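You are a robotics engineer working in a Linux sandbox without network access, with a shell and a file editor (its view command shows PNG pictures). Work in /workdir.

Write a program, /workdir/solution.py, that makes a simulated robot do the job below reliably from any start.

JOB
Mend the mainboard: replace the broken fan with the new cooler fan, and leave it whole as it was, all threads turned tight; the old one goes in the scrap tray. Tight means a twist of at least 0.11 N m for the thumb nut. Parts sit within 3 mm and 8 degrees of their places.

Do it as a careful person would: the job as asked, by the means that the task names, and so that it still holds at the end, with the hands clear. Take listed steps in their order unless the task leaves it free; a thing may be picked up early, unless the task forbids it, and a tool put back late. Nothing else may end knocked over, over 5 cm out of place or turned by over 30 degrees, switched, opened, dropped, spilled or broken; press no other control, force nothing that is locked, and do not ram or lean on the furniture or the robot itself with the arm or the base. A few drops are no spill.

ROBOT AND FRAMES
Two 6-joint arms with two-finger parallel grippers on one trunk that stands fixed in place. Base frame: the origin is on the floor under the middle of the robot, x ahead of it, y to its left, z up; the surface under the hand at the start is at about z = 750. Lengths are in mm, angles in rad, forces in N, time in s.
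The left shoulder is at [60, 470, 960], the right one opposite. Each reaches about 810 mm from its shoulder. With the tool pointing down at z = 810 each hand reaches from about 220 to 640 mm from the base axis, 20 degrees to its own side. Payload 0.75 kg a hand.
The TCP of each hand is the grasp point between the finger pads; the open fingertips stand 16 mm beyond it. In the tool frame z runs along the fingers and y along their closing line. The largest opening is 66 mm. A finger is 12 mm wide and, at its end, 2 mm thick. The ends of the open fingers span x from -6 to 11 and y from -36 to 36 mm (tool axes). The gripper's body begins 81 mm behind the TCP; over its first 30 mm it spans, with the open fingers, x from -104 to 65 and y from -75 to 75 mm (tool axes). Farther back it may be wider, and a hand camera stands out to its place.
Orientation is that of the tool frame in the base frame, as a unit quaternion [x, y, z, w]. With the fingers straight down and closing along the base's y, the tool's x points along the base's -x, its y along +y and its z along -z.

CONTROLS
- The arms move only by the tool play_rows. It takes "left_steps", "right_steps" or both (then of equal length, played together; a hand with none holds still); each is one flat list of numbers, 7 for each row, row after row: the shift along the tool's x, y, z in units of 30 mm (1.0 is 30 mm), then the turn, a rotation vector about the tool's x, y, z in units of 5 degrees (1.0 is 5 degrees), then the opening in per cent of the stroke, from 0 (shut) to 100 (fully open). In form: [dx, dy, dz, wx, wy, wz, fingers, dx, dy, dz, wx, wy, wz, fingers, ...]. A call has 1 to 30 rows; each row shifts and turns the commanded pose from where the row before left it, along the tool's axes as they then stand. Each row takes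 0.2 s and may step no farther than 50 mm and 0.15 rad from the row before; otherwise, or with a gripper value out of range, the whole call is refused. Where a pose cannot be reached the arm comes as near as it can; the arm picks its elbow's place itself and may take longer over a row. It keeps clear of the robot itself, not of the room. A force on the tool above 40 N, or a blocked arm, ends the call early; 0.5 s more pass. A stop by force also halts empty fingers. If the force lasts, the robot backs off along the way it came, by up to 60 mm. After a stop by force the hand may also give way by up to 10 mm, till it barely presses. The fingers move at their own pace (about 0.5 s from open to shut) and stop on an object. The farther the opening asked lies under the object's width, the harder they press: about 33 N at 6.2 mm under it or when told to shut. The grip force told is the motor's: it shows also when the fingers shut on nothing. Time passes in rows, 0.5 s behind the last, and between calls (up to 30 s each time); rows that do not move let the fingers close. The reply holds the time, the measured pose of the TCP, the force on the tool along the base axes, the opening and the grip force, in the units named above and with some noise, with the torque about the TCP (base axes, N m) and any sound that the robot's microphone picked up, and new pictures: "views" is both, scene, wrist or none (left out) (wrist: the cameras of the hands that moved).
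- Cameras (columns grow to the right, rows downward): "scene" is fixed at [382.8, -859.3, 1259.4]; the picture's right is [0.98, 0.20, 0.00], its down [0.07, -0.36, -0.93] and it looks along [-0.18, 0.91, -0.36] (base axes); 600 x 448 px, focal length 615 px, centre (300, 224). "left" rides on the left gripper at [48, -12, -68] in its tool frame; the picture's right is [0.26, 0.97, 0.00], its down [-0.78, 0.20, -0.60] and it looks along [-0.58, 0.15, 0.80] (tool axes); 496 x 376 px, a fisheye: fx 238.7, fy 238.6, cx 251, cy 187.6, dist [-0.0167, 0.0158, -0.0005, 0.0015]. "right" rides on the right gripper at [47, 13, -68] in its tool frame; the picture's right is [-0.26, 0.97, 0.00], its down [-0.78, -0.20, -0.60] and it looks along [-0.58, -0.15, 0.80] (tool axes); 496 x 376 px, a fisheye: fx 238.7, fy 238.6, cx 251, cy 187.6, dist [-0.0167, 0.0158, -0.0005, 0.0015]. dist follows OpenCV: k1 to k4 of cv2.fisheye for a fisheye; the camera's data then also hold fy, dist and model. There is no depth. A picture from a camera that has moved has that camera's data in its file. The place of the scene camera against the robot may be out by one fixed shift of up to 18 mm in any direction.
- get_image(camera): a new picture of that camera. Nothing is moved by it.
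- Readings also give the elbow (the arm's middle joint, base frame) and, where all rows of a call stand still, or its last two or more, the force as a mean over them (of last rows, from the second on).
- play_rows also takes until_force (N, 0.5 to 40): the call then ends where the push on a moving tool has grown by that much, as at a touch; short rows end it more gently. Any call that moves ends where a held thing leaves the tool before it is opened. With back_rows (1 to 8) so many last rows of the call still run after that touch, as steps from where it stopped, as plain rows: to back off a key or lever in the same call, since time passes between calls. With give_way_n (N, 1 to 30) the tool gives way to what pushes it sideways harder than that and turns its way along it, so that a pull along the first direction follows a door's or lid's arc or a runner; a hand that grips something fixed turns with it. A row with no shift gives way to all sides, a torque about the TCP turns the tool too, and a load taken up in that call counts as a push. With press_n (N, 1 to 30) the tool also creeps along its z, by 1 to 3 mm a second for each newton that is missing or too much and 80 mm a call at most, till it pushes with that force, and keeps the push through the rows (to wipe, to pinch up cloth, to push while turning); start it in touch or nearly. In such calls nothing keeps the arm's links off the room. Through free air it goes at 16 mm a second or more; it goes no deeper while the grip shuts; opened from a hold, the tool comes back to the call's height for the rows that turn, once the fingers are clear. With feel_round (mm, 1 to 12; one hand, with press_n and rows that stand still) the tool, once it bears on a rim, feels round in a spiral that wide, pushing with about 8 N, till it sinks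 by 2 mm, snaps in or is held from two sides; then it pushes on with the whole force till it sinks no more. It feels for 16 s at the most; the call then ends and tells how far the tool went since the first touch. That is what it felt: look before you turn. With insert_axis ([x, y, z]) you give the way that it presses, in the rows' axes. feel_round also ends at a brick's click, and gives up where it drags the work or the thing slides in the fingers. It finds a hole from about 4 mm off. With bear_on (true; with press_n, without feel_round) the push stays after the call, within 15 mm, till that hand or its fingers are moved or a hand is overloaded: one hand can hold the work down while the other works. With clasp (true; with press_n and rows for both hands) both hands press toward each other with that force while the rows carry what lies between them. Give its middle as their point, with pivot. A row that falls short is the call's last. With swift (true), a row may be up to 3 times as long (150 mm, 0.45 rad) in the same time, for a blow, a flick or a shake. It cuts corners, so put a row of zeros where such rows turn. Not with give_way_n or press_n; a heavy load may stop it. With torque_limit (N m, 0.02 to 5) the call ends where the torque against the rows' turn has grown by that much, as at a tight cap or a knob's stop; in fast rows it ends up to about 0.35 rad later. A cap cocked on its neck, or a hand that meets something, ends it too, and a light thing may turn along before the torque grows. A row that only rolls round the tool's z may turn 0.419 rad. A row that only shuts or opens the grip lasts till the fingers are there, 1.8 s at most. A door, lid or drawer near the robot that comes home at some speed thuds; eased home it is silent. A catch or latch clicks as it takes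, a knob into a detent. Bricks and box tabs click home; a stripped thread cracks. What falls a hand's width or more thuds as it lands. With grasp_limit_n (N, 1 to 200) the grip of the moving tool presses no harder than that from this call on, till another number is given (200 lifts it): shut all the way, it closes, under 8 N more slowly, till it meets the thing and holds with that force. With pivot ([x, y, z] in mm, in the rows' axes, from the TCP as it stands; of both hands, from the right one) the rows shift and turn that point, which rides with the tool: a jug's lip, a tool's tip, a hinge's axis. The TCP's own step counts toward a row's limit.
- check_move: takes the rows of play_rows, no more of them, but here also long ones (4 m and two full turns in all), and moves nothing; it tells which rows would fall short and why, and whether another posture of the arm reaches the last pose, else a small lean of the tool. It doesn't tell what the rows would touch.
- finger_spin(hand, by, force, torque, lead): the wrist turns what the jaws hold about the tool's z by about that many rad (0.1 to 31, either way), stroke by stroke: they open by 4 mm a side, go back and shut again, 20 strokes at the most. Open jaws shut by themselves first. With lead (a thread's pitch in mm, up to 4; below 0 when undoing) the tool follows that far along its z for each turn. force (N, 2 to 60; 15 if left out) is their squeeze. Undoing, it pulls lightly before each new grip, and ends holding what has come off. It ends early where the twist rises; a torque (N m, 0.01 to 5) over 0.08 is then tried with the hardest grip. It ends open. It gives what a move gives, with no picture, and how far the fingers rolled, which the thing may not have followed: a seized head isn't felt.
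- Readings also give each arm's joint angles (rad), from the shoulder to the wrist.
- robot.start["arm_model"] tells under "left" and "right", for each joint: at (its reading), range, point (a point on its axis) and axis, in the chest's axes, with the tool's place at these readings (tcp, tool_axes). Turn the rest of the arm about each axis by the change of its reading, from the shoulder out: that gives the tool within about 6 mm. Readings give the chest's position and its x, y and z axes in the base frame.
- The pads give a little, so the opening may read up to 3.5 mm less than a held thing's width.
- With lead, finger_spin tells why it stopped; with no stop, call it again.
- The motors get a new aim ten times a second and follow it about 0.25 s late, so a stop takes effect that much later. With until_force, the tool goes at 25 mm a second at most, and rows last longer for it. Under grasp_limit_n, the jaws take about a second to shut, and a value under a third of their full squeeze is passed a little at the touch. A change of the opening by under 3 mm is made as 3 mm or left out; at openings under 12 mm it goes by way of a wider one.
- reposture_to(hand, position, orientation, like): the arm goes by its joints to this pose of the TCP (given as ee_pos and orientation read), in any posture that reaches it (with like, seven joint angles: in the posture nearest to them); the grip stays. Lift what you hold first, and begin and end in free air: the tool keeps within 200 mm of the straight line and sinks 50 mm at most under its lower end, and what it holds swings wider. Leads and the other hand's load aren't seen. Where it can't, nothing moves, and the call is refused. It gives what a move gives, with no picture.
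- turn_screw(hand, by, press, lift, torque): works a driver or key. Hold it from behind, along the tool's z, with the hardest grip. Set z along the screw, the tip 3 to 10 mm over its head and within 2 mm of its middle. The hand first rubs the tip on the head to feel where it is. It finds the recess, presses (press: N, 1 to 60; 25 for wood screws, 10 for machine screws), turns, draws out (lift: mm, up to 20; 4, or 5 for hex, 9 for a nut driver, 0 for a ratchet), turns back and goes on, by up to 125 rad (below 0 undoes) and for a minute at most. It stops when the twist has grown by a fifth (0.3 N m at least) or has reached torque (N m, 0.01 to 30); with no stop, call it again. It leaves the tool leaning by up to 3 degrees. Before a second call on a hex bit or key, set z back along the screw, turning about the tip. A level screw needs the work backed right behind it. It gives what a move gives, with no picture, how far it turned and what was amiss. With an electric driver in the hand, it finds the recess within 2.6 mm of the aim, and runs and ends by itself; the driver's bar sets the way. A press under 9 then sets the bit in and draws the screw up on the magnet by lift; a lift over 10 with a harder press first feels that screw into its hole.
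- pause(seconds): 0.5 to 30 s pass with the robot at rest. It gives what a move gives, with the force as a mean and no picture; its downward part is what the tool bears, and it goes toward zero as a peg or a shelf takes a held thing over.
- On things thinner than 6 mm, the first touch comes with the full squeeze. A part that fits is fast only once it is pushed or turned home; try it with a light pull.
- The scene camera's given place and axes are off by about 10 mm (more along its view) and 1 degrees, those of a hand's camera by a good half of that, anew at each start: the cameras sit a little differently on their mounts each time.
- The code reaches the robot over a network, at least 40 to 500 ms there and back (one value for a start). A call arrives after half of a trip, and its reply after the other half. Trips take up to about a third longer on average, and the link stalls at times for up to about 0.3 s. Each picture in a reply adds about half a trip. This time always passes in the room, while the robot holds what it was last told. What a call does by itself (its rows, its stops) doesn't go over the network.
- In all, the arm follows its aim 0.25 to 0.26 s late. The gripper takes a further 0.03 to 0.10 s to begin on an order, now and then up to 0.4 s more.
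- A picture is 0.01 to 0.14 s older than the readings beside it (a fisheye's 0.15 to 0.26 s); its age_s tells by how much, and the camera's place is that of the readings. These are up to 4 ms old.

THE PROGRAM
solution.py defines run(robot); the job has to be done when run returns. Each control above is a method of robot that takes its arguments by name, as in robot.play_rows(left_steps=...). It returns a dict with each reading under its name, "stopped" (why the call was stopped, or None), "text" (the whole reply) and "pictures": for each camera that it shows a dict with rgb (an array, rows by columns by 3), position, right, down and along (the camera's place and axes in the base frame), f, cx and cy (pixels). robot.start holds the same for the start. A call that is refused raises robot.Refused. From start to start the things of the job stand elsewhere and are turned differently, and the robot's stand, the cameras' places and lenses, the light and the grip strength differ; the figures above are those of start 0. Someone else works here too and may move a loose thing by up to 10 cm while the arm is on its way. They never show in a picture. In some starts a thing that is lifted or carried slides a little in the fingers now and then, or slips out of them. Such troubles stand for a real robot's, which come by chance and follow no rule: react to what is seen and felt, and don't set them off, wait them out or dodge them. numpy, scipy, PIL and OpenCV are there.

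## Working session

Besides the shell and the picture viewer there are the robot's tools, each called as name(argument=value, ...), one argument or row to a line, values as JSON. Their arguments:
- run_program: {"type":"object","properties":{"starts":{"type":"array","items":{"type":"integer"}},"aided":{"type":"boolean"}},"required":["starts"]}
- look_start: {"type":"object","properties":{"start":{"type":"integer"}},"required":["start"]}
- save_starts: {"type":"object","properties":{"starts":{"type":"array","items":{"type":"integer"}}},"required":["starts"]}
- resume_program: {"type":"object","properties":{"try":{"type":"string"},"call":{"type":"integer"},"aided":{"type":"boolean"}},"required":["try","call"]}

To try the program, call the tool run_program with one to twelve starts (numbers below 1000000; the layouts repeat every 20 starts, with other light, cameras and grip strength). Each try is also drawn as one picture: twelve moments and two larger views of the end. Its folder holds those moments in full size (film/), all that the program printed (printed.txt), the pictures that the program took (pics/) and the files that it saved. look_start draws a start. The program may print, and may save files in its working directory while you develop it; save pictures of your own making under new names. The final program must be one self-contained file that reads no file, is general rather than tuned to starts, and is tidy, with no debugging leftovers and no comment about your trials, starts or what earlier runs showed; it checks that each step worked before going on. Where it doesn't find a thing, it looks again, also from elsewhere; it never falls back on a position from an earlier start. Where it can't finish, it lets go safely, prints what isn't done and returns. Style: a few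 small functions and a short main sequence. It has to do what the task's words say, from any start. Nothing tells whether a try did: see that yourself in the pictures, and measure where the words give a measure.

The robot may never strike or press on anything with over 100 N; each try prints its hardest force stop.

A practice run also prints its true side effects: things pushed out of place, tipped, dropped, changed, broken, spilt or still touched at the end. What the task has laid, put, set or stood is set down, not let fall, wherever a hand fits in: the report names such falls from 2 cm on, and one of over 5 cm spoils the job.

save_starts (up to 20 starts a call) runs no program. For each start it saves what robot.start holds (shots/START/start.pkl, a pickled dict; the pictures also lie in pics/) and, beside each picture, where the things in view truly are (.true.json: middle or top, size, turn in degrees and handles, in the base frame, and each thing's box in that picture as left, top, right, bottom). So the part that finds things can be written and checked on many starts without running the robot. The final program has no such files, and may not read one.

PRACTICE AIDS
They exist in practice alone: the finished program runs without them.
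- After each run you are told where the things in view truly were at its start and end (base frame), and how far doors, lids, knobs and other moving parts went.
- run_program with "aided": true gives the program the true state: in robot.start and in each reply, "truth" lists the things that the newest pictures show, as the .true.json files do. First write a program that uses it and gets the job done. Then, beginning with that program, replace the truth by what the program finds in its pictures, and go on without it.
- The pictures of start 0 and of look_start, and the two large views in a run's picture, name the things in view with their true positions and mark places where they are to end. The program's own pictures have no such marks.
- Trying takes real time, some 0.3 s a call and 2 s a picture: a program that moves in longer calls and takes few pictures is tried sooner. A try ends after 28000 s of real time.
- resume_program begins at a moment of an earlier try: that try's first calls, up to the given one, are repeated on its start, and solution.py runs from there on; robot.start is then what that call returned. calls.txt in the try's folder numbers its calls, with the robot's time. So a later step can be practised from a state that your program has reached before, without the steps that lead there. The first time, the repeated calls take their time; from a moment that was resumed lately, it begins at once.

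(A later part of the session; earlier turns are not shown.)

resume_program(
  try="051_start70",
  call=263,
  aided=true,
)

```text
start 70: the program ran to its end; ended at 950 s after 275 calls; force stops 0; side effects: none; picture: runs/058_start70/film.png
truly, at the start (base frame, mm): mainboard middle [450.0, -266.0, 805.0], turned -88.0 degrees; cooler fan middle [504.0, -41.0, 757.0], turned -83.0 degrees; air duct middle [450.0, -266.0, 820.0], turned -88.0 degrees; dust filter middle [450.0, -266.0, 831.0], turned -88.0 degrees; fan grille middle [450.0, -266.0, 840.0], turned -88.0 degrees; brass spacer middle [430.0, -247.0, 849.0], turned -88.0 degrees; brass spacer middle [471.0, -285.0, 849.0], turned -88.0 degrees; thumb nut middle [430.0, -247.0, 860.0], turned -88.0 degrees; thumb nut middle [471.0, -285.0, 860.0], turned -88.0 degrees; broken fan middle [450.0, -266.0, 805.0], turned -88.0 degrees; scrap top [440.0, 135.0, 754.0], turned -92.0 degrees; scrap tray middle [440.0, 135.0, 765.0], turned -92.0 degrees; patch lead middle [652.0, 9.0, 753.0]
truly, at the end (base frame, mm): mainboard middle [449.0, -266.0, 805.0], turned -88.0 degrees; cooler fan middle [504.0, -41.0, 757.0], turned -83.0 degrees; air duct middle [519.0, -401.0, 757.0], turned -88.0 degrees; dust filter middle [496.0, -506.0, 754.0], turned -88.0 degrees; fan grille middle [391.0, -498.0, 754.0], turned -88.0 degrees; brass spacer middle [485.0, -449.0, 755.0], turned -87.0 degrees; brass spacer middle [445.0, -468.0, 755.0], turned -88.0 degrees; thumb nut middle [406.0, -440.0, 756.0], turned -171.0 degrees; thumb nut middle [447.0, -425.0, 756.0], turned -125.0 degrees; broken fan middle [440.0, 137.0, 761.0], turned -88.0 degrees; scrap top [440.0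, 140.0, 754.0], turned -92.0 degrees; scrap tray middle [440.0, 140.0, 765.0], turned -92.0 degrees; steel parts dish middle [640.0, 185.0, 771.0], turned -90.0 degrees; case screw middle [660.0, 167.0, 768.0], turned 125.0 degrees; case screw middle [650.0, 205.0, 768.0], turned -70.0 degrees; patch lead middle [652.0, 9.0, 753.0]
truly, parts that move: dock clone button slides from 0 (shut) to 2 (open) mm: -0 at the start, -0 to -0 on the way, -0 at the end; label print button slides from 0 (shut) to 2 (open) mm: -0 at the start, -0 to -0 on the way, -0 at the end; dock erase button slides from 0 (shut) to 2 (open) mm: -0 at the start, -0 to -0 on the way, -0 at the end; dock test button slides from 0 (shut) to 2 (open) mm: -0 at the start, -0 to -0 on the way, -0 at the end
Mishap: the dust filter has come up with the grille.
Mishap: the air duct has come up with the dust filter.
```

```bash
cd /workdir; grep -v "settled\|slide\|board\|peaks\|  fit" runs/057_start95/log.txt | cut -c1-200 | sed -n 1,75p
```

```text
   0 ===== lay_aside grille call 262
 520 look look_at<free_places 265
 520 shift grille right [ 286.49 -533.99  750.46    0.      0.      3.12] [  3.5   0.   17.2   0.  180.    0. ]
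 525 look see_on_studs<take_from_stack 267
 525 seat grille [-0.27 -0.24  0.02 -1.25  2.76 -1.15]
 531 shut grille 49.0 32.6 [ 3.83 -0.41 17.2 ] [-1.9, -0.6, 2.0] call 271
 555 MISHAP the dust filter has come up with the grille call 291
 564 ===== lay_aside grille call 296
 571 look look_at<free_places 298
 571 shift grille right [ 366.55 -446.09  750.45    0.      0.      3.12] [  3.5   0.   17.2   0.  180.    0. ]
 576 look see_on_studs<take_from_stack 300
 576 seat grille [-0.08  0.39 -0.57 -1.14  0.34 -0.41]
 582 shut grille 48.7 32.7 [ 3.17  0.09 18.34] [1.2, 1.4, 1.8] call 304
 583 look shut_on_plate<shut_on_plate 305
 583   depth grille 0 3.93
 588 shut grille 48.7 33.1 [ 3.16  0.16 18.6 ] [1.1, 0.4, -0.3] call 308
 588 look shut_on_plate<shut_on_plate 309
 588   depth grille 1 1.59
 597 shut grille 48.7 32.9 [ 2.69  0.24 18.98] [-2.8, -2.1, -1.1] call 316
 598 look shut_on_plate<shut_on_plate 317
 598   depth grille 2 2.77
 606 WORDS heard: thud | stopped in row 8 (right hand): the held thing left the tool; the commanded pose is now the measured one
 606 MISHAP stopped in row 8 (right hand): the held thing left the tool; the commanded pose is now the measured one call 321
 607 dropped grille [ 345.73 -381.27  904.03   -6.21  179.57    0.93]
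 614 ===== lay_aside grille call 325
 620 look look_at<views_round 327
 620 seen grille [ 338.9  -347.74  769.55  -13.54   11.07   33.64] True
 620 MISHAP there is no way to move the grille to a free place call 327
 634 ===== lay_aside grille call 331
 641 look look_at<views_round 333
 641 seen grille [ 339.85 -347.82  774.64  -14.76   13.05   32.08] True
 641 MISHAP there is no way to move the grille to a free place call 333
 656 ===== lay_aside grille call 337
 662 look look_at<views_round 339
 671 look look_at<views_round 341
 681 look look_at<views_round 343
 691 look look_at<views_round 345
 691 seen grille [ 339.6  -349.69  775.11  -15.86    2.08   31.99] True
 691 MISHAP there is no way to move the grille to a free place call 345
 705 ===== lay_aside grille call 349
 712 look look_at<views_round 351
 712 seen grille [ 338.86 -348.74  777.76  -16.57    4.05   31.18] True
 712 MISHAP there is no way to move the grille to a free place call 351
 727 ===== lay_aside grille call 355
 733 look look_at<views_round 357
 743 look look_at<views_round 359
 753 look look_at<views_round 361
 762 look look_at<views_round 363
 762 seen grille [ 339.42 -349.89  775.09  -16.1     2.57   32.32] True
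 762 MISHAP there is no way to move the grille to a free place call 363
 777 ===== lay_aside grille call 367
 783 look look_at<views_round 369
 783 seen grille [ 300.97 -289.54  834.41   -3.34   -0.9     2.38] True
 792 look look_at<free_places 371
 792 shift grille right [ 374.27 -438.05  750.57    0.      0.      3.07] [  3.5   0.   17.2   0.  180.    0. ]
 798 look take_from_bench<shift 373
 798 MISHAP the grille is not where it was call 373
 812 look see_on_studs<recover 379
 812 seat grille [-0.6   0.42 -7.32 -1.12  0.6  -0.48]
 812 ===== lay_aside grille call 379
 816 look look_at<views_round 381
 816 seen grille [ 337.95 -348.82  778.09  -15.4     4.77   31.31] True
 816 MISHAP there is no way to move the grille to a free place call 381
 829 ===== lay_aside grille call 385
 835 look look_at<views_round 387
 835 seen grille [ 336.66 -350.28  776.19  -17.42   14.78   32.66] True
 835 MISHAP there is no way to move the grille to a free place call 387
 835 ===== lay_aside dust filter call 387
 845 look look_at<free_places 389
 845 shift dust filter right [ 373.74 -446.21  750.56    0.      0.      3.08] [  3.5   0.   17.2   0.  180.    0. ]
 850 look see_on_studs<take_from_stack 391
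 850 seat dust filter [-0.44  0.38  0.63 -0.87  0.9  -0.51]
 864 shut dust filter 49.0 33.6 [ 2.8   0.43 17.67] [-1.1, -1.2, -1.3] call 402
 898 MISHAP the air duct has come up with the dust filter call 431
 908 ===== lay_aside dust filter call 436
```

```bash
cd /workdir && ls && ls dev src && wc -l src/*.py && cat build.py
```

```text
build.py
dev
mont.py
pics
runs
shots
solution.py
src
src_v1
src_v2
src_v3
src_v4
src_v5
src_v6
start0
v
dev:
X11.pkl
X8.pkl
b1.pkl
b1.py
b2.pkl
b2.py
b3.pkl
b3.py
b4.pkl
b4.py
base0.py
common.py
ctx.sh
dbg.py
deep.py
drops.py
e1.py
e2.py
e3.py
e30.py
e31.py
e32.py
e33.py
e34.py
e35.py
e36.py
e4.py
e5.py
e6.py
e7.py
ed.py
exp_double.py
exp_drop.py
exp_slip.py
f1.py
fin.py
final_a.py
final_b.py
final_c.py
final_d.py
g1.py
g2.py
geo.py
h1.py
h10.py
h11.py
h12.py
h13.py
h2.py
h3.pkl
h3.py
h4.py
h5.py
h6.py
h7.pkl
h7.py
h8.py
h9.py
j1.py
k1.py
k2.pkl
k2.py
lay.py
lib.py
m1.py
m2.py
mode.txt
mv.py
nsteps.txt
p1.py
p2.py
rep.py
resume.txt
s1.py
s2.py
slip.txt
t1.pkl
t1.py
t2.py
t3.py
t4.py
t5.py
t6.py
tw.py
tw2.py
tw3.py
u1.py
u10.py
u11.py
u12.py
u13.py
u14.py
u15.py
u16.py
u2.py
u3.py
u4.py
u5.py
u6.py
u7.py
u8.py
u9.py
v1.py
vis.py
w1.py
w2.py
w3.py
w4.py
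w5.py
w6.py
w7.py
w8.py
zoom.py

src:
a_geometry.py
b_models.py
c_vision.py
d_arm.py
e_calibrate.py
f_bench.py
g_handling.py
h_job.py
   57 src/a_geometry.py
  108 src/b_models.py
  222 src/c_vision.py
  212 src/d_arm.py
   68 src/e_calibrate.py
  137 src/f_bench.py
  270 src/g_handling.py
  144 src/h_job.py
 1218 total
import sys,glob,re
final='--final' in sys.argv
parts=sorted(glob.glob('/workdir/src/[a-y]_*.py'))
s=''.join(open(p).read() for p in parts)
if final:
    s=''.join(l for l in s.splitlines(True) if not re.match(r'\s*(log|checkpoint)\(',l))
for extra in sys.argv[1:]:
    if not extra.startswith('--'): s+='\n'+open(extra).read()
open('/workdir/solution.py','w').write(s.rstrip()+'\n')
compile(s,'solution.py','exec');print(len(s.splitlines()),'lines')
```

```bash
cd /workdir && cat src/g_handling.py src/h_job.py
```

```text
# ---------------------------------------------------------------- taking and setting down

def see_load(arm, view):
    """Measure how the part sits in the fingers, where it may have slid down."""
    part = arm.load
    spread = [2, 2, 2, .01, .08, 1e-4] if part.round else [3, 3, 2, .02, .1, .03]
    guesses = [raised(view.tool @ arm.held, -slide) for slide in (0, 3, 6)]
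    seen = fit_part(view, part, guesses, spread, tries=15)
    if seen is None:
        raise Mishap(f"the {part.name} does not sit well in the fingers")
    arm.held = inv(view.tool) @ seen


def see_load_and_board(bench, arm):
    view = arm.look()
    see_load(arm, view)
    bench.see_board(arm, view)
    return view


def shut_on(arm, part, place, grip):
    """Set the fingers round a part that stands at this place, and shut them."""
    arm.settle(place @ grip, .8, 10)
    held = inv(arm.tool) @ place
    arm.jaws(0)
    log('shut', part.name, arm.width, arm.reply[arm.side + '_grip_force'], held[:3, 3], arm.reply[arm.side + '_contact_force'], 'call', CALLS[0])
    if not arm.grips(part):
        raise Mishap(f"the fingers missed the {part.name}")
    arm.load, arm.held = part, pose((0, -held[1, 3], 0)) @ held


def shut_on_plate(arm, part, place, grip):
    """Grip a plate of the stack, anew till the fingertips are seen to end just above the plate under it."""
    for attempt in range(6):
        shut_on(arm, part, place, grip)
        with suppress(Mishap):
            see_load(arm, arm.look())
            log('  depth', part.name, attempt, arm.held[2, 3] - TIP)
            if -.6 < (arm.held - inv(grip))[2, 3] < 1 + attempt / 2:
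                return
            place = raised(place, (arm.tool @ arm.held - place)[2, 3])
        arm.let_go(part.opening)
    raise Mishap(f"the fingers find no good hold on the {part.name}")


def take_from_bench(bench, arm, part, grip):
    bench.use(arm).opening = part.opening
    for height, leeway in ((80, 22), (35, 10)):
        before = part.place
        arm.travel(raised(before @ grip, height))
        if not bench.see_part(arm.look(), part, 120) or apart(before, part.place) > leeway:
            raise Mishap(f"the {part.name} is not where it was")
    shut_on(arm, part, part.place, grip)
    arm.move(raised(arm.tool, 35), 10)
    see_load(arm, arm.look())


def over_seat(bench, arm, part):
    arm.travel(raised(bench.board @ part.seat @ part.grip(), CLEAR - TABLE - TIP - 2 - part.seat[2, 3]))


def take_from_stack(bench, arm, part, refuge):
    """Draw a part off its studs; `refuge` is where it is to be set down."""
    bench.use(arm).opening = part.opening
    over_seat(bench, arm, part)
    see_on_studs(bench, arm, part, RISE * part.threaded)
    place = unscrew(bench, arm, part) if part.threaded else bench.board @ part.seat
    if part.round:
        shut_on(arm, part, place, part.grip())
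    else:
        shut_on_plate(arm, part, place, raised(part.grip(), part.margin))
    part.seated, part.place = False, refuge
    lift = bench.board[2, 3] + STUD_TOP + (10 if part.round else 5) - place[2, 3]
    arm.move(arm.tool @ arm.held @ pose((0, 0, lift)) @ inv(arm.held), 4)
    view = see_load_and_board(bench, arm)
    if not part.round and part.margin < 2:
        check_lifted_alone(bench, arm, part, view)


def check_lifted_alone(bench, arm, part, view):
    """See that the plate under a lifted one has stayed on its seat. If not, put both back, to grip higher next time."""
    under = bench.covers[bench.covers.index(part) - 1]
    if not has_colour(view, under, bench.board @ under.seat, RIM):
        part.margin += 1.2
        slide_on(bench, arm, part)
        part.seated = True
        arm.let_go(part.opening)
        raise Mishap(f"the {under.name} has come up with the {part.name}")


def set_down(bench, arm, place):
    """Lower the held part till it stands at this place, let go and see that it is there."""
    part = arm.load
    arm.travel(raised(place @ inv(arm.held), 35))
    see_load(arm, arm.look())
    arm.settle(raised(place @ inv(arm.held), 9), 2, 10)
    arm.touch_down(arm.tool, 20)
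    standing = levelled(arm.tool @ arm.held)
    log('down', part.name, show(inv(place) @ standing), arm.reply[arm.side + '_contact_force'])
    if standing[2, 3] > place[2, 3] + 6:
        raise Mishap(f"something lies under the {part.name}")
    part.place, part.astray = standing, False
    arm.let_go(part.opening)
    arm.move(raised(arm.tool, 38), 10)
    if not bench.see_part(arm.look(), part, 10):
        raise Mishap(f"the {part.name} is not where it was set down")


def put_away(bench, arm):
    """Set the held part down on a bare place by touch alone. It has to be looked for anew."""
    part = arm.load
    arm.move(raised(arm.tool, CLEAR - arm.tool[2, 3]), 10)
    places = bench.free_places(arm, part, part.place[:2, 3])
    place = next((place for place in places if bench.works(arm, part, place, inv(arm.held))), part.place)
    arm.travel(raised(place @ inv(arm.held), 30))
    arm.touch_down(arm.tool, 45)
    part.lose(arm.tool @ arm.held)
    log('put away', part.name, show(part.place))
    arm.let_go(part.opening)
    arm.move(raised(arm.tool, CLEAR - arm.tool[2, 3]), 10)


def shift(bench, part, wish, suits):
    """Move a part to a bare place near `wish` that suits, with whichever hand can."""
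    for arm in (bench.right, bench.left):
        if part.seated:
            grips = [part.grip()] * (arm is bench.right)
        else:
            grips = list(bench.grips(arm, part, part.place))
        for place in bench.free_places(arm, part, wish) if grips else ():
            grip = next((grip for grip in grips if bench.works(arm, part, place, grip)), None)
            if grip is not None and suits(place):
                log('shift', part.name, arm.side, show(place), show(grip))
                if part.seated:
                    take_from_stack(bench, arm, part, place)
                else:
                    take_from_bench(bench, arm, part, grip)
                return set_down(bench, arm, place)
    part.found = False
    raise Mishap(f"there is no way to move the {part.name} to a free place")


# ---------------------------------------------------------------- studs and threads

ROLL = 2.75  # half a stroke of the wrist, rad
RISE = 4.6  # how high a nut stands over its seat when it has left the thread
TWIST = .11  # N m that count as tight


def off_seat(bench, arm):
    """Where the held part's foot is, from the middle of its seat."""
    return (inv(bench.board @ arm.load.seat) @ arm.tool @ arm.held)[:3, 3]


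def on_studs(bench, arm, height, aside=(0, 0)):
    """The tool's pose that puts the held part in line with its seat, this high over it."""
    return bench.board @ arm.load.seat @ pose((*aside, height)) @ inv(arm.held)


def line_up(bench, arm, height):
    """Hold the part in line with its studs, by a new look at both."""
    arm.settle(on_studs(bench, arm, height + 1.5), 1.5, 6)
    see_load_and_board(bench, arm)
    arm.settle(on_studs(bench, arm, height), .7, 6)


def slide_on(bench, arm, part):
    """Lower the held part over its studs onto its seat. Where it bears on a ledge, lift it and try a little aside."""
    height, aside = STUD_TOP - part.seat[2, 3], np.zeros(2)
    for attempt in range(8):
        line_up(bench, arm, height + 2)
        height, caught = off_seat(bench, arm)[2], 0
        while caught < 8:
            before, spot, step = height, aside + .3 * DICE.normal(size=2) * (caught > 0), 3 + caught / 2
            if caught and arm.force[2] > 7:
                arm.move(on_studs(bench, arm, height + 1, spot), touching=True)
                step = 2.5
            arm.move(on_studs(bench, arm, max(height - step, -2), spot), touching=True)
            *error, height = off_seat(bench, arm)
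            log('  slide', caught, show(inv(bench.board @ part.seat) @ arm.tool @ arm.held), arm.force.tolist(), aside)
            if height < 1.2 + attempt / 2:
                return
            aside = np.clip(aside - .6 * np.array(error), -1.5, 1.5)
            caught = caught + 1 if height > before - 1 else 0
    raise Mishap(f"the {part.name} does not go onto its studs")


def start_nut(bench, arm, nut):
    """Set the held nut down here and there on the tip of its stud till it sinks into the lead of the thread."""
    top = STUD_TOP - nut.seat[2, 3]
    for attempt in range(12):
        line_up(bench, arm, top + 2.5)
        aside = .2 * np.sqrt(attempt) * np.array([np.cos(2.4 * attempt), np.sin(2.4 * attempt)])
        arm.touch_down(on_studs(bench, arm, top + 1.5, aside), 9)
        *error, height = off_seat(bench, arm)
        log('  peck', off_seat(bench, arm), arm.reply[arm.side + '_contact_force'])
        if height < top - 1 and norm(error) < 1.8:
            return
    raise Mishap("the thumb nut does not go onto its stud")


def see_on_studs(bench, arm, part, most=0.0, least_fit=.4):
    """Check that a part is on its studs, at most this high over its seat. Returns that height."""
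    view = arm.look()
    bench.see_board(arm, view)
    seat = bench.board @ part.seat
    spread = [.4, .4, 3, .005, .005, 1e-4] if part.round else [.5, .5, 3, .05, .05, .02]
    least = max(least_fit, .5) if part.round else least_fit
    seen = fit_part(view, part, [raised(seat, most / 2)], spread, tries=12, least=least)
    log('seat', part.name, None if seen is None else show(inv(seat) @ seen))
    if seen is not None:
        off = inv(seat) @ seen
        if norm(off[:2, 3]) < 2.5 and -4 < off[2, 3] < most + 3 and norm(turn_of(off)) < .1:
            return off[2, 3]
    part.lose(seat)
    raise Mishap(f"the {part.name} is not on its studs")


def round_nut(bench, arm, nut, roll):
    """Turn the wrist to `roll` and set its axis on a nut, the open fingers deep round it. Returns the nut's height."""
    arm.play([arm.eased(roll)], [nut.opening])
    height = see_on_studs(bench, arm, nut, RISE)
    goal = raised(bench.board @ nut.seat, np.clip(height, 0, RISE)) @ nut.grip() @ pose((PAD, 0, 3))
    arm.settle(goal @ pose(turn=(0, 0, yaw_of(inv(goal) @ arm.tool))), 1, 10)
    log('nut at', height)
    return height


def unscrew(bench, arm, nut):
    """Turn a nut off its thread, and leave the open fingers round it. Returns its place."""
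    spare = 3  # strokes to go on with once it is seen to be nearly off
    for _ in range(16):
        spare -= round_nut(bench, arm, nut, ROLL) > RISE - 1.3
        aim = arm.eased()
        arm.play([aim, aim, np.r_[aim[:5], -ROLL]], [nut.opening, 0, 0])
        arm.jaws(nut.opening)
        if not spare:
            round_nut(bench, arm, nut, 0.0)
            place = raised(bench.board @ nut.seat, RISE)
            return place @ pose(turn=(0, 0, -yaw_of(inv(place @ nut.grip()) @ arm.tool)))
    raise Mishap("a thumb nut does not come off")


def tighten(bench, arm, nut):
    """Turn a nut down its thread till it takes the full twist, or as much of it as the pads pass on.

    The twist is the best mean of three readings, less what the wrist shows while the nut runs free.
    A stroke ends early where the fingers slip off the nut, closing by more than from its corners to its flats."""
    twists, widths, hard_strokes = [], [], 0
    for _ in range(20):
        height = round_nut(bench, arm, nut, -ROLL)
        arm.jaws(0)
        slipping = tight = False
        while arm.aim[5] < ROLL - .05 and not slipping and not tight:
            step = 2 * ROLL if height > 2.5 else .12 if sum(twists[-2:]) > .16 else .4
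            arm.play([arm.eased(min(arm.aim[5] + step, ROLL))] * 3)
            twists.append(arm.reply[arm.side + "_ft_torque"][2])
            widths.append(arm.width)
            log('  twist', arm.q[5], twists[-1], 9 * (arm.aim - arm.q)[5], arm.width)
            twist = np.convolve(twists, np.ones(3) / 3).max() - min(np.median(twists), .05)
            slipping = arm.width < max(widths) - .65
            tight = height < 2.5 and twist > TWIST + (.07 if hard_strokes < 5 else .03)
        arm.let_go(nut.opening)
        if tight:
            log('tight', twist, hard_strokes)
            return
        hard_strokes += twist > TWIST
    raise Mishap("a thumb nut does not get tight")


# ---------------------------------------------------------------- the job

def parking(bench):
    return apply(bench.board, (-10, -160, 0))[:2]


def get_ready(bench, fan):
    """Find the board, calibrate both arms on it, and find the new fan."""
    if not headroom(bench.left.tool):  # draw the hand straight out of the shelf before it swings
        bench.left.move(pose((190 - bench.left.tool[0, 3], 0, 0)) @ bench.left.tool)
    if bench.board is None:
        view, seen = find_board(bench.use(bench.right))
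        board = calibrate(bench.right, seen, [(bench.right.q, view, seen)])
        bench.board = align((bench.right, bench.left), (board, calibrate(bench.use(bench.left), board, [])))
        fan.place = upright(*MIDDLE + (100, 40), bench.board[2, 3], yaw_of(bench.board))
    bench.find_part(fan)


def lay_aside(bench, part):
    """Take a part off the stack and lay it on the bench."""
    bench.find_part(part)
    if part.seated or part.astray:
        shift(bench, part, parking(bench), lambda place: True)


def scrap(bench, part):
    """Put a part in the scrap tray, handing it over on the bench if need be."""
    def grip_for_tray(place):
        goal = upright(*bench.tray[:2, 3], bench.board[2, 3] + TRAY_FLOOR, yaw_of(place))
        grips = bench.grips(arm, part, place)
        return next((grip for grip in grips if bench.works(arm, part, goal, grip)), None)

    arm = bench.left
    bench.find_tray()
    bench.find_part(part)
    if not part.seated and apart(part.place, bench.tray) < 45:
        return
    if part.seated or grip_for_tray(part.place) is None:
        shift(bench, part, MIDDLE, lambda place: grip_for_tray(place) is not None)
    take_from_bench(bench, arm, part, grip_for_tray(part.place))
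    floor = bench.board[2, 3] + TRAY_FLOOR
    arm.travel(upright(*bench.tray[:2, 3], CLEAR - TIP, yaw_of(part.place)) @ inv(arm.held))
    view = arm.look()
    bench.tray = search_tray(view, bench.tray[:2, 3], [apply(view.tool @ arm.held, part.body)])
    if bench.tray is None:
        raise Mishap("the scrap tray is not where it was")
    set_down(bench, arm, upright(*bench.tray[:2, 3], floor, yaw_of(part.place)))


def put_on(bench, part):
    """Put a part on its seat, handing it over on the bench if need be."""
    def handy(place):
        return bench.works(arm, part, place, part.grip())

    arm = bench.right
    bench.find_part(part)
    if not part.seated:
        if not handy(part.place):
            shift(bench, part, MIDDLE if part.place[1, 3] > -100 else parking(bench), handy)
        take_from_bench(bench, arm, part, part.grip())
        over_seat(bench, arm, part)
        see_load_and_board(bench, arm)
        (start_nut if part.threaded else slide_on)(bench, arm, part)
        part.seated, part.astray = True, False
        arm.let_go(part.opening)
    if part.threaded:
        tighten(bench, arm, part)
    arm.move(raised(arm.tool, CLEAR - arm.tool[2, 3]), 10)
    over_seat(bench, arm, part)
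    see_on_studs(bench, arm, part)


def empty_hands(bench):
    """Take the hands up, and set down what they still hold."""
    for arm in (bench.left, bench.right):
        part = arm.load
        if part and not arm.grips(part):
            arm.load = None
            part.lose(arm.tool @ arm.held)
            log('dropped', part.name, show(arm.tool))
        if not arm.load:
            arm.let_go(min(max(arm.width + 12, 30), STROKE))
        if arm.tool[2, 3] < CLEAR - 8:
            arm.move(raised(arm.tool, CLEAR - arm.tool[2, 3]), 6)
        if arm.load:
            with suppress(Mishap):
                set_down(bench, arm, part.place)
        if arm.load:
            put_away(bench, arm)


def recover(bench, part):
    """After a mishap: make sure of the board, and see whether a part gone astray is on its studs after all."""
    empty_hands(bench)
    if bench.board is not None:
        seen = find_board(bench.use(bench.right))[1]
        bench.board = upright(*seen[:2, 3], bench.board[2, 3], yaw_of(seen))
        if part.astray and not part.found and apart(part.place, bench.board) < 50:
            over_seat(bench, bench.right, part)
            with suppress(Mishap):
                see_on_studs(bench, bench.right, part, RISE * part.threaded, least_fit=.6)
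                part.seated, part.astray = True, False


def clear_hands(bench, _):
    empty_hands(bench)
    for arm in (bench.left, bench.right):
        bench.use(arm)


def persist(bench, step, part):
    """Do a step, beginning it again after each mishap. Returns whether it worked."""
    for attempt in range(10):
        try:
            if attempt:
                recover(bench, part)
            checkpoint(bench, step, part)
            step(bench, part)
            return True
        except (Mishap, bench.right.robot.Refused, np.linalg.LinAlgError) as mishap:
            print(f"Mishap: {mishap}.")
            log('MISHAP', mishap, 'call', CALLS[0])
    return False


def steps_of(bench):
    return [(get_ready, bench.new_fan),
            *((lay_aside, part) for part in bench.covers[::-1]),
            (scrap, bench.old_fan),
            *((put_on, part) for part in (bench.new_fan, *bench.covers))]


def run(robot):
    bench = Bench(robot)
    steps = steps_of(bench)
    while steps and persist(bench, *steps[0]):
        steps.pop(0)
    persist(bench, clear_hands, bench.new_fan)
    if steps:
        print("Not done:", ", ".join(f"{step.__name__} ({part.name})" for step, part in steps))
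    else:
        print("The fan is replaced and both thumb nuts are tight.")
```

```bash
cd /workdir && cat src/a_geometry.py src/b_models.py src/f_bench.py
```

```text
"""Replace the mainboard's broken fan with the new one and build the stack up again."""
from contextlib import suppress

import cv2
import numpy as np
from scipy.ndimage import distance_transform_edt, gaussian_filter1d, map_coordinates
from scipy.optimize import least_squares
from scipy.spatial.transform import Rotation

inv, norm = np.linalg.inv, np.linalg.norm
TABLE = 750.0
DICE = np.random.default_rng(0)


class Mishap(Exception):
    """Something did not go as planned; the step begins again."""


# ---------------------------------------------------------------- poses

def pose(place=(0, 0, 0), turn=(0, 0, 0)):
    T = np.eye(4)
    T[:3, :3], T[:3, 3] = Rotation.from_rotvec(turn).as_matrix(), place
    return T


def upright(x, y, z, yaw=0.0):
    return pose((x, y, z), (0, 0, yaw))


def turn_of(T):
    return Rotation.from_matrix(T[:3, :3]).as_rotvec()


def yaw_of(T):
    return np.arctan2(T[1, 0] - T[0, 1], T[0, 0] + T[1, 1])


def raised(T, height):
    return pose((0, 0, height)) @ T


def levelled(T):
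    return upright(*T[:3, 3], yaw_of(T))


def apart(A, B):
    return norm(A[:2, 3] - B[:2, 3])


def apply(T, points):
    return np.asarray(points, float) @ T[:3, :3].T + T[:3, 3]


def hand_down(place, yaw=0.0, lean=0.0):
    """Tool pose with the fingers down, leaning about their closing line."""
    return upright(*place, yaw) @ pose(turn=(0, np.pi - lean, 0))


# ---------------------------------------------------------------- shapes of the things
# A shape is a table of edge points: x, y, outward normal, foot and top height,
# the colour direction in which the inside is brighter, and a flag for thin lines.

ANY, BRIGHT, GOLD = (0, 0, 0), (1, .5, 1), (1, .7, -.3)


def prism(x, y, half_x, half_y, radius, foot, top, tint=ANY, step=3.0):
    """Upright box with rounded corners; a foot of nan is not seen."""
    rows = []
    for angle in np.arange(4) * np.pi / 2:
        n = np.array([np.cos(angle), np.sin(angle)])
        t = np.array([-n[1], n[0]])
        out, half = abs(n) @ (half_x, half_y), abs(t) @ (half_x, half_y) - radius
        for s in np.linspace(-half, half, round(2 * half / step) + 2)[1:-1]:
            rows.append([*(out * n + s * t), *n])
        count = max(2, round(radius * 1.6 / step)) if radius else 0
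        for k in range(count):
            d = np.cos((k + .5) * np.pi / 2 / count) * n + np.sin((k + .5) * np.pi / 2 / count) * t
            rows.append([*((out - radius) * n + half * t + radius * d), *d])
    rest = [foot, top, *(np.array(tint) / max(norm(tint), 1)), 0]
    return np.c_[np.array(rows) + (x, y, 0, 0), np.tile(rest, (len(rows), 1))]


def disc(x, y, radius, foot, top, tint=ANY, step=1.0):
    return prism(x, y, radius, radius, radius, foot, top, tint, step)


def stripe(a, b, z, tint, count=20):
    t = np.subtract(b, a) / norm(np.subtract(b, a))
    rest = [-t[1], t[0], z, z, *(np.array(tint) / norm(tint)), 1]
    return np.c_[np.linspace(a, b, count), np.tile(rest, (count, 1))]


def block(half, radius, foot, top):
    """Corners of a square block with rounded edges."""
    outline = prism(0, 0, half, half, radius, foot, top, step=99)
    return np.vstack([outline[:, [0, 1, 4]], outline[:, [0, 1, 5]]])


# The mainboard on its mat, about the foot of the fan stack.
BOARD = np.vstack(
    [prism(.1, 0, 94.8, 99.75, 0, np.nan, 8.1, (-1, 0, 1), 5),
     prism(.2, 0, 84.8, 84.8, 0, 16.7, 17.4, (-1, -.4, -1), 5),
     prism(-3.95, -77.9, 26.1, 5.05, 0, np.nan, 30.8, BRIGHT),
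     disc(-51.8, 0, 10.6, np.nan, 21.7, BRIGHT, 3),
     stripe((-72, -16), (-72, 66), 28.6, GOLD)]
    + [stripe((-60, y), (50, y), 23.75, GOLD) for y in (-65.9, -55.9)]
    + [prism(x, y, 2.75, 2.8, 0, np.nan, 27.7, BRIGHT) for x in (-67.2, 55.6) for y in (-65.9, -55.9)]
    + [disc(-26 + 12.48 * k, 61.9, 3.35, 26.5, 26.5, BRIGHT, 3) for k in range(6)]
    + [prism(x, y, half, half, 0, 17.6, 19.1, (.5, -1, .3))
       for x, y, half in ((-54.75, -34.95, 8.9), (-53.25, 25.4, 4.4), (-52.8, 52.9, 6.95))]
    + [prism(74.9, y, 11.1, half, 0, top, top, BRIGHT) for y, half, top in
       ((-56, 7, 47.6), (-24, 16, 30.6), (9.9, 9, 45.6), (34.9, 9, 45.6), (57.9, 8, 33.6))])
# What stands in the hand's way on it: middle, half sizes and top.
BOARD_BOXES = ((0, 0, 95, 100, 18), (-4, -78, 26, 5, 31), (-6, -61, 64, 9, 28), (-72, 25, 5, 45, 29),
               (5, 55, 36, 12, 27), (75, 2, 11, 65, 48), (0, 0, 31, 31, 121))
STUDS, STUD_TOP = ((-20, 20), (20, -20)), 110.6
RIM = [(-24.5, side * y) for side in (1, -1) for y in range(8, 17)]  # of a plate; shows while another is held over it
TRAY, TRAY_FLOOR = (65, 65, 30), 4.0  # half sizes and top of the scrap tray; height of its floor

# One finger with the jaws shut, in the tool frame: corners round it, and points of its outline in the hand's camera.
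TIP, PAD = 16.0, 3.5  # how far the fingertips stand beyond the TCP, and the middle of the pads beside it
FINGER = np.array([(9, 0, TIP), (-2, 0, TIP), (9, 2, TIP), (-2, 2, TIP), (16, 8, -11), (-12, 0, -17), (25, 0, -38),
                   (25, 14, -38), (-25, 0, -50), (-25, 14, -50), (32, 0, -48), (32, 18, -48)], float)
FINGER_OUTLINE = np.vstack([np.linspace((8.6, .85, TIP), (13.2, 7.7, -4), 9)[1:],
                            np.linspace((8.6, 0, TIP), (-1.4, 0, TIP), 7)[1:-1],
                            np.linspace((-1.4, 0, TIP), (-5, 0, -4), 9)[1:]])
GRIPPER = np.array([(x, y, -81) for x in np.linspace(-104, 65, 6) for y in np.linspace(-75, 75, 5)]
                   + [(x, y, -60) for x in (35, 70) for y in (-35, 0, 35)]
                   + [(x, y, z) for x, z in ((-165, -100), (-165, -130), (50, -200)) for y in (-40, 40)])
TRUNK = 160.0  # the hands stay farther ahead than this


def fingers(width, finger=FINGER):
    return [(finger + (0, width / 2, 0)) * (1, side, 1) for side in (1, -1)]


class Part:
    """A loose part. Its frame is the middle of its foot; `seat` is its place on the board."""

    def __init__(self, name, half, height, seat, hues=None, hue_radius=5.0, seated=True):
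        self.name, self.half, self.height, self.seat = name, half, height, upright(*seat)
        self.hues, self.hue_radius = hues, hue_radius
        self.round, self.threaded = half < 20, "nut" in name
        self.opening = min(2 * half + 13, 64)
        self.body = block(half, 4, 0, height)
        self.seated, self.place = seated, None  # `place` is where it lies when off its seat
        self.found = self.astray = False  # a part gone astray may lie askew and on top of other things
        self.margin = .5 if height < 10 else 3.0  # how much higher than elsewhere a plate is gripped on the stack
        if self.round:
            foot, bore, step = (2.8, 2.1, .7) if self.threaded else (0, 3.0, 1.5)
            lines = [disc(0, 0, half, foot, height), disc(0, 0, half, height, np.nan),
                     disc(0, 0, bore, height, height, step=step)]
        else:
            lines = [prism(0, 0, half, half, 4, 0, height, step=2), disc(0, 0, 22.5, height, height, step=4)]
            lines += [disc(x, y, 2.45, height, height) for x in (-20, 20) for y in (-20, 20)]
            lines += [disc(0, 0, 8.4, height, height, step=1.5)] * ("fan" in name)
        self.shape = np.vstack(lines)

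    def lose(self, near):
        self.seated, self.found, self.astray, self.place = False, False, True, levelled(near)

    def grip(self, yaw=0.0, lean=0.0):
        """The tool's pose against the part, with the fingertips a little over its foot."""
        return hand_down((0, 0, 1.2 + 5 * abs(np.sin(lean))), yaw, lean) @ pose((-PAD, 0, -TIP))


# ---------------------------------------------------------------- the bench

MIDDLE = np.array([300.0, 0.0])  # both hands reach the bench about here
ROUND_ABOUT = np.array([(0, 0), (70, 110), (70, -110), (-50, 150), (-50, -150), (160, 0), (60, 280), (60, -280)])


class Bench:
    """The two arms and what they know of the things."""

    def __init__(self, robot):
        self.left, self.right = Arm(robot, "left"), Arm(robot, "right")
        self.board = self.tray = None
        self.old_fan = Part("broken fan", 25, 15, (0, 0, 47.6), (5, 45))
        self.new_fan = Part("cooler fan", 25, 15, (0, 0, 47.6), (95, 175), seated=False)
        self.covers = [Part("air duct", 25, 14, (0, 0, 62.6), (195, 255), 24),
                       Part("dust filter", 25, 9, (0, 0, 76.6)), Part("grille", 25, 8, (0, 0, 85.6))]
        self.covers += [Part("spacer", 6.5, 10, (*stud, 93.6), (30, 75), 4.6) for stud in STUDS]
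        self.covers += [Part("thumb nut", 9, 12, (*stud, 103.6), (-25, 16)) for stud in STUDS]

    def use(self, arm):
        """Get the other arm out of this one's way."""
        other = self.left if arm is self.right else self.right
        if apart(other.tool, HOME[other.side]) > 60:
            other.travel(HOME[other.side])
        return arm

    def nearer_arm(self, point):
        return self.use(self.left if point[1] > 0 else self.right)

    def others(self, but=None):
        """The parts whose places are known, with those places."""
        parts = [part for part in (self.old_fan, self.new_fan, *self.covers) if part.seated or part.found]
        return [(part, self.board @ part.seat if part.seated else part.place) for part in parts if part is not but]

    def see_board(self, arm, view):
        """Take the board's pose from a view."""
        hidden = [apply(view.tool @ arm.held, arm.load.body)] if arm.load else []
        seen = fit_board(view, self.board, hidden)
        if seen is None:
            raise Mishap("the mainboard is not where it was")
        self.board = seen

    def spot_on_bench(self, view, part, reach):
        """The pose of a part that lies flat within reach of its last place, or None."""
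        spread = [3, 3, .7, .01, .01, 1e-4] if part.round else [3, 3, 2, .01, .01, .05]
        for guess in likely_places(view, part, part.place, reach):
            if all(apart(guess, place) > other.half for other, place in self.others(part)):
                seen = fit_part(view, part, [guess], spread, least=.5)
                if seen is not None:
                    return levelled(seen)
        return None

    def spot_astray(self, view, part, reach):
        """The pose of a part that may lie askew and at any height, or None."""
        def possible(T):
            free = all(apart(T, top) > 13 or abs(raised(T, part.height) - top)[2, 3] > (35 if part.round else 5)
                       for top in tops)
            return free and apart(T, part.place) < reach

        tops = [raised(place, other.height) for other, place in self.others(part) if other.half == part.half]
        tops += [raised(self.board @ part.seat, part.height)] * part.threaded  # a nut on its stud is not to be pulled
        spread = [2, 2, 4, .01, .01, 1e-4] if part.round else [3, 3, 6, .2, .2, .05]
        levels = (upright(*part.place[:2, 3], TABLE + z, yaw_of(part.place)) for z in range(0, 125, 8))
        guesses = [guess for level in levels for guess in likely_places(view, part, level, reach)[:3]]
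        seen = fit_part(view, part, [part.place, *guesses], spread, 4, .68, possible)
        return None if seen is None else raised(seen, max(self.board[2, 3] - seen[2, 3], 0))

    def see_part(self, view, part, reach):
        """Look for a part within reach of its last place, and note where it is."""
        seen = (self.spot_astray if part.astray else self.spot_on_bench)(view, part, reach)
        part.found = seen is not None
        if part.found:
            part.place = seen
            log('seen', part.name, show(part.place), part.astray)
        return part.found

    def views_round(self, place, distance):
        for shift in ROUND_ABOUT:
            target = np.r_[place[:2, 3] + shift, TABLE]
            view = look_at(self.nearer_arm(target), target, distance)
            if view is not None:
                yield view, target[:2]

    def find_part(self, part):
        """Make sure that a part's place is known, looking further and further round its last one.

        Searches take turns: near by for a part lying anyhow, and farther afield for one flat on the bench."""
        reach = 130 if part.astray else 260
        sights = (self.see_part(view, part, reach) for view, _ in self.views_round(part.place, 240))
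        if not (part.seated or part.found or any(sights)):
            part.astray = not part.astray
            part.place = upright(*part.place[:2, 3] + 15 * DICE.normal(size=2), self.board[2, 3], yaw_of(part.place))
            raise Mishap(f"the {part.name} is not to be seen")

    def find_tray(self):
        if self.tray is None:
            trays = (search_tray(*sight) for sight in self.views_round(upright(*MIDDLE + (60, 180), 0), 320))
            self.tray = next((tray for tray in trays if tray is not None), None)
        if self.tray is None:
            raise Mishap("the scrap tray is not to be seen")

    def room(self, part, place, grip):
        """How far the open hand stays from the things round a part when it grips it at this place."""
        def distance(points, T, size):
            P = apply(inv(T), points)
            return (np.c_[abs(P[:, :2]), P[:, 2]] - size).max(1).min()

        body = apply(place @ grip, GRIPPER)
        if body[:, 0].min() < TRUNK or body[:, 2].min() < TABLE + 15:
            return 0
        hand = np.vstack([body, apply(place @ grip, np.vstack(fingers(part.opening)))])
        boxes = [(self.board @ pose((x, y, 0)), size) for x, y, *size in BOARD_BOXES]
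        boxes += [(T, (other.half, other.half, other.height)) for other, T in self.others(part)]
        boxes += [] if self.tray is None else [(self.tray, TRAY)]
        return min(distance(hand, *box) for box in boxes if distance([place[:3, 3]], *box) > 4)

    def works(self, arm, part, place, grip):
        return self.room(part, place, grip) > 2 and arm.reaches(place @ grip)

    def grips(self, arm, part, place):
        """The grips with which this arm can take a part there, the plainest and roomiest first."""
        choice = [(min(self.room(part, place, part.grip(yaw, lean)), 7) - 8 * abs(lean) - abs(yaw) / 2, yaw, lean)
                  for yaw in np.radians([0, 90, -90, 180]) for lean in (0, .2, -.2, .4, -.4, .6, -.6)]
        grips = (part.grip(yaw, lean) for _, yaw, lean in sorted(choice, reverse=True))
        return (grip for grip in grips if self.works(arm, part, place, grip))

    def free_places(self, arm, part, wish):
        """Bare places for a part near a wished one, turned like the board."""
        for shift in ROUND_ABOUT[:3]:
            view = look_at(self.use(arm), np.r_[wish + shift, TABLE], 320)
            for spot in [] if view is None else bare_spots(view, wish, part.half + 14):
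                place = upright(*spot, self.board[2, 3], yaw_of(self.board))
                roomy = all(apart(place, T) > other.half + part.half + 24 for other, T in self.others())
                if roomy and spot[0] > TRUNK + 95:
                    yield place
```

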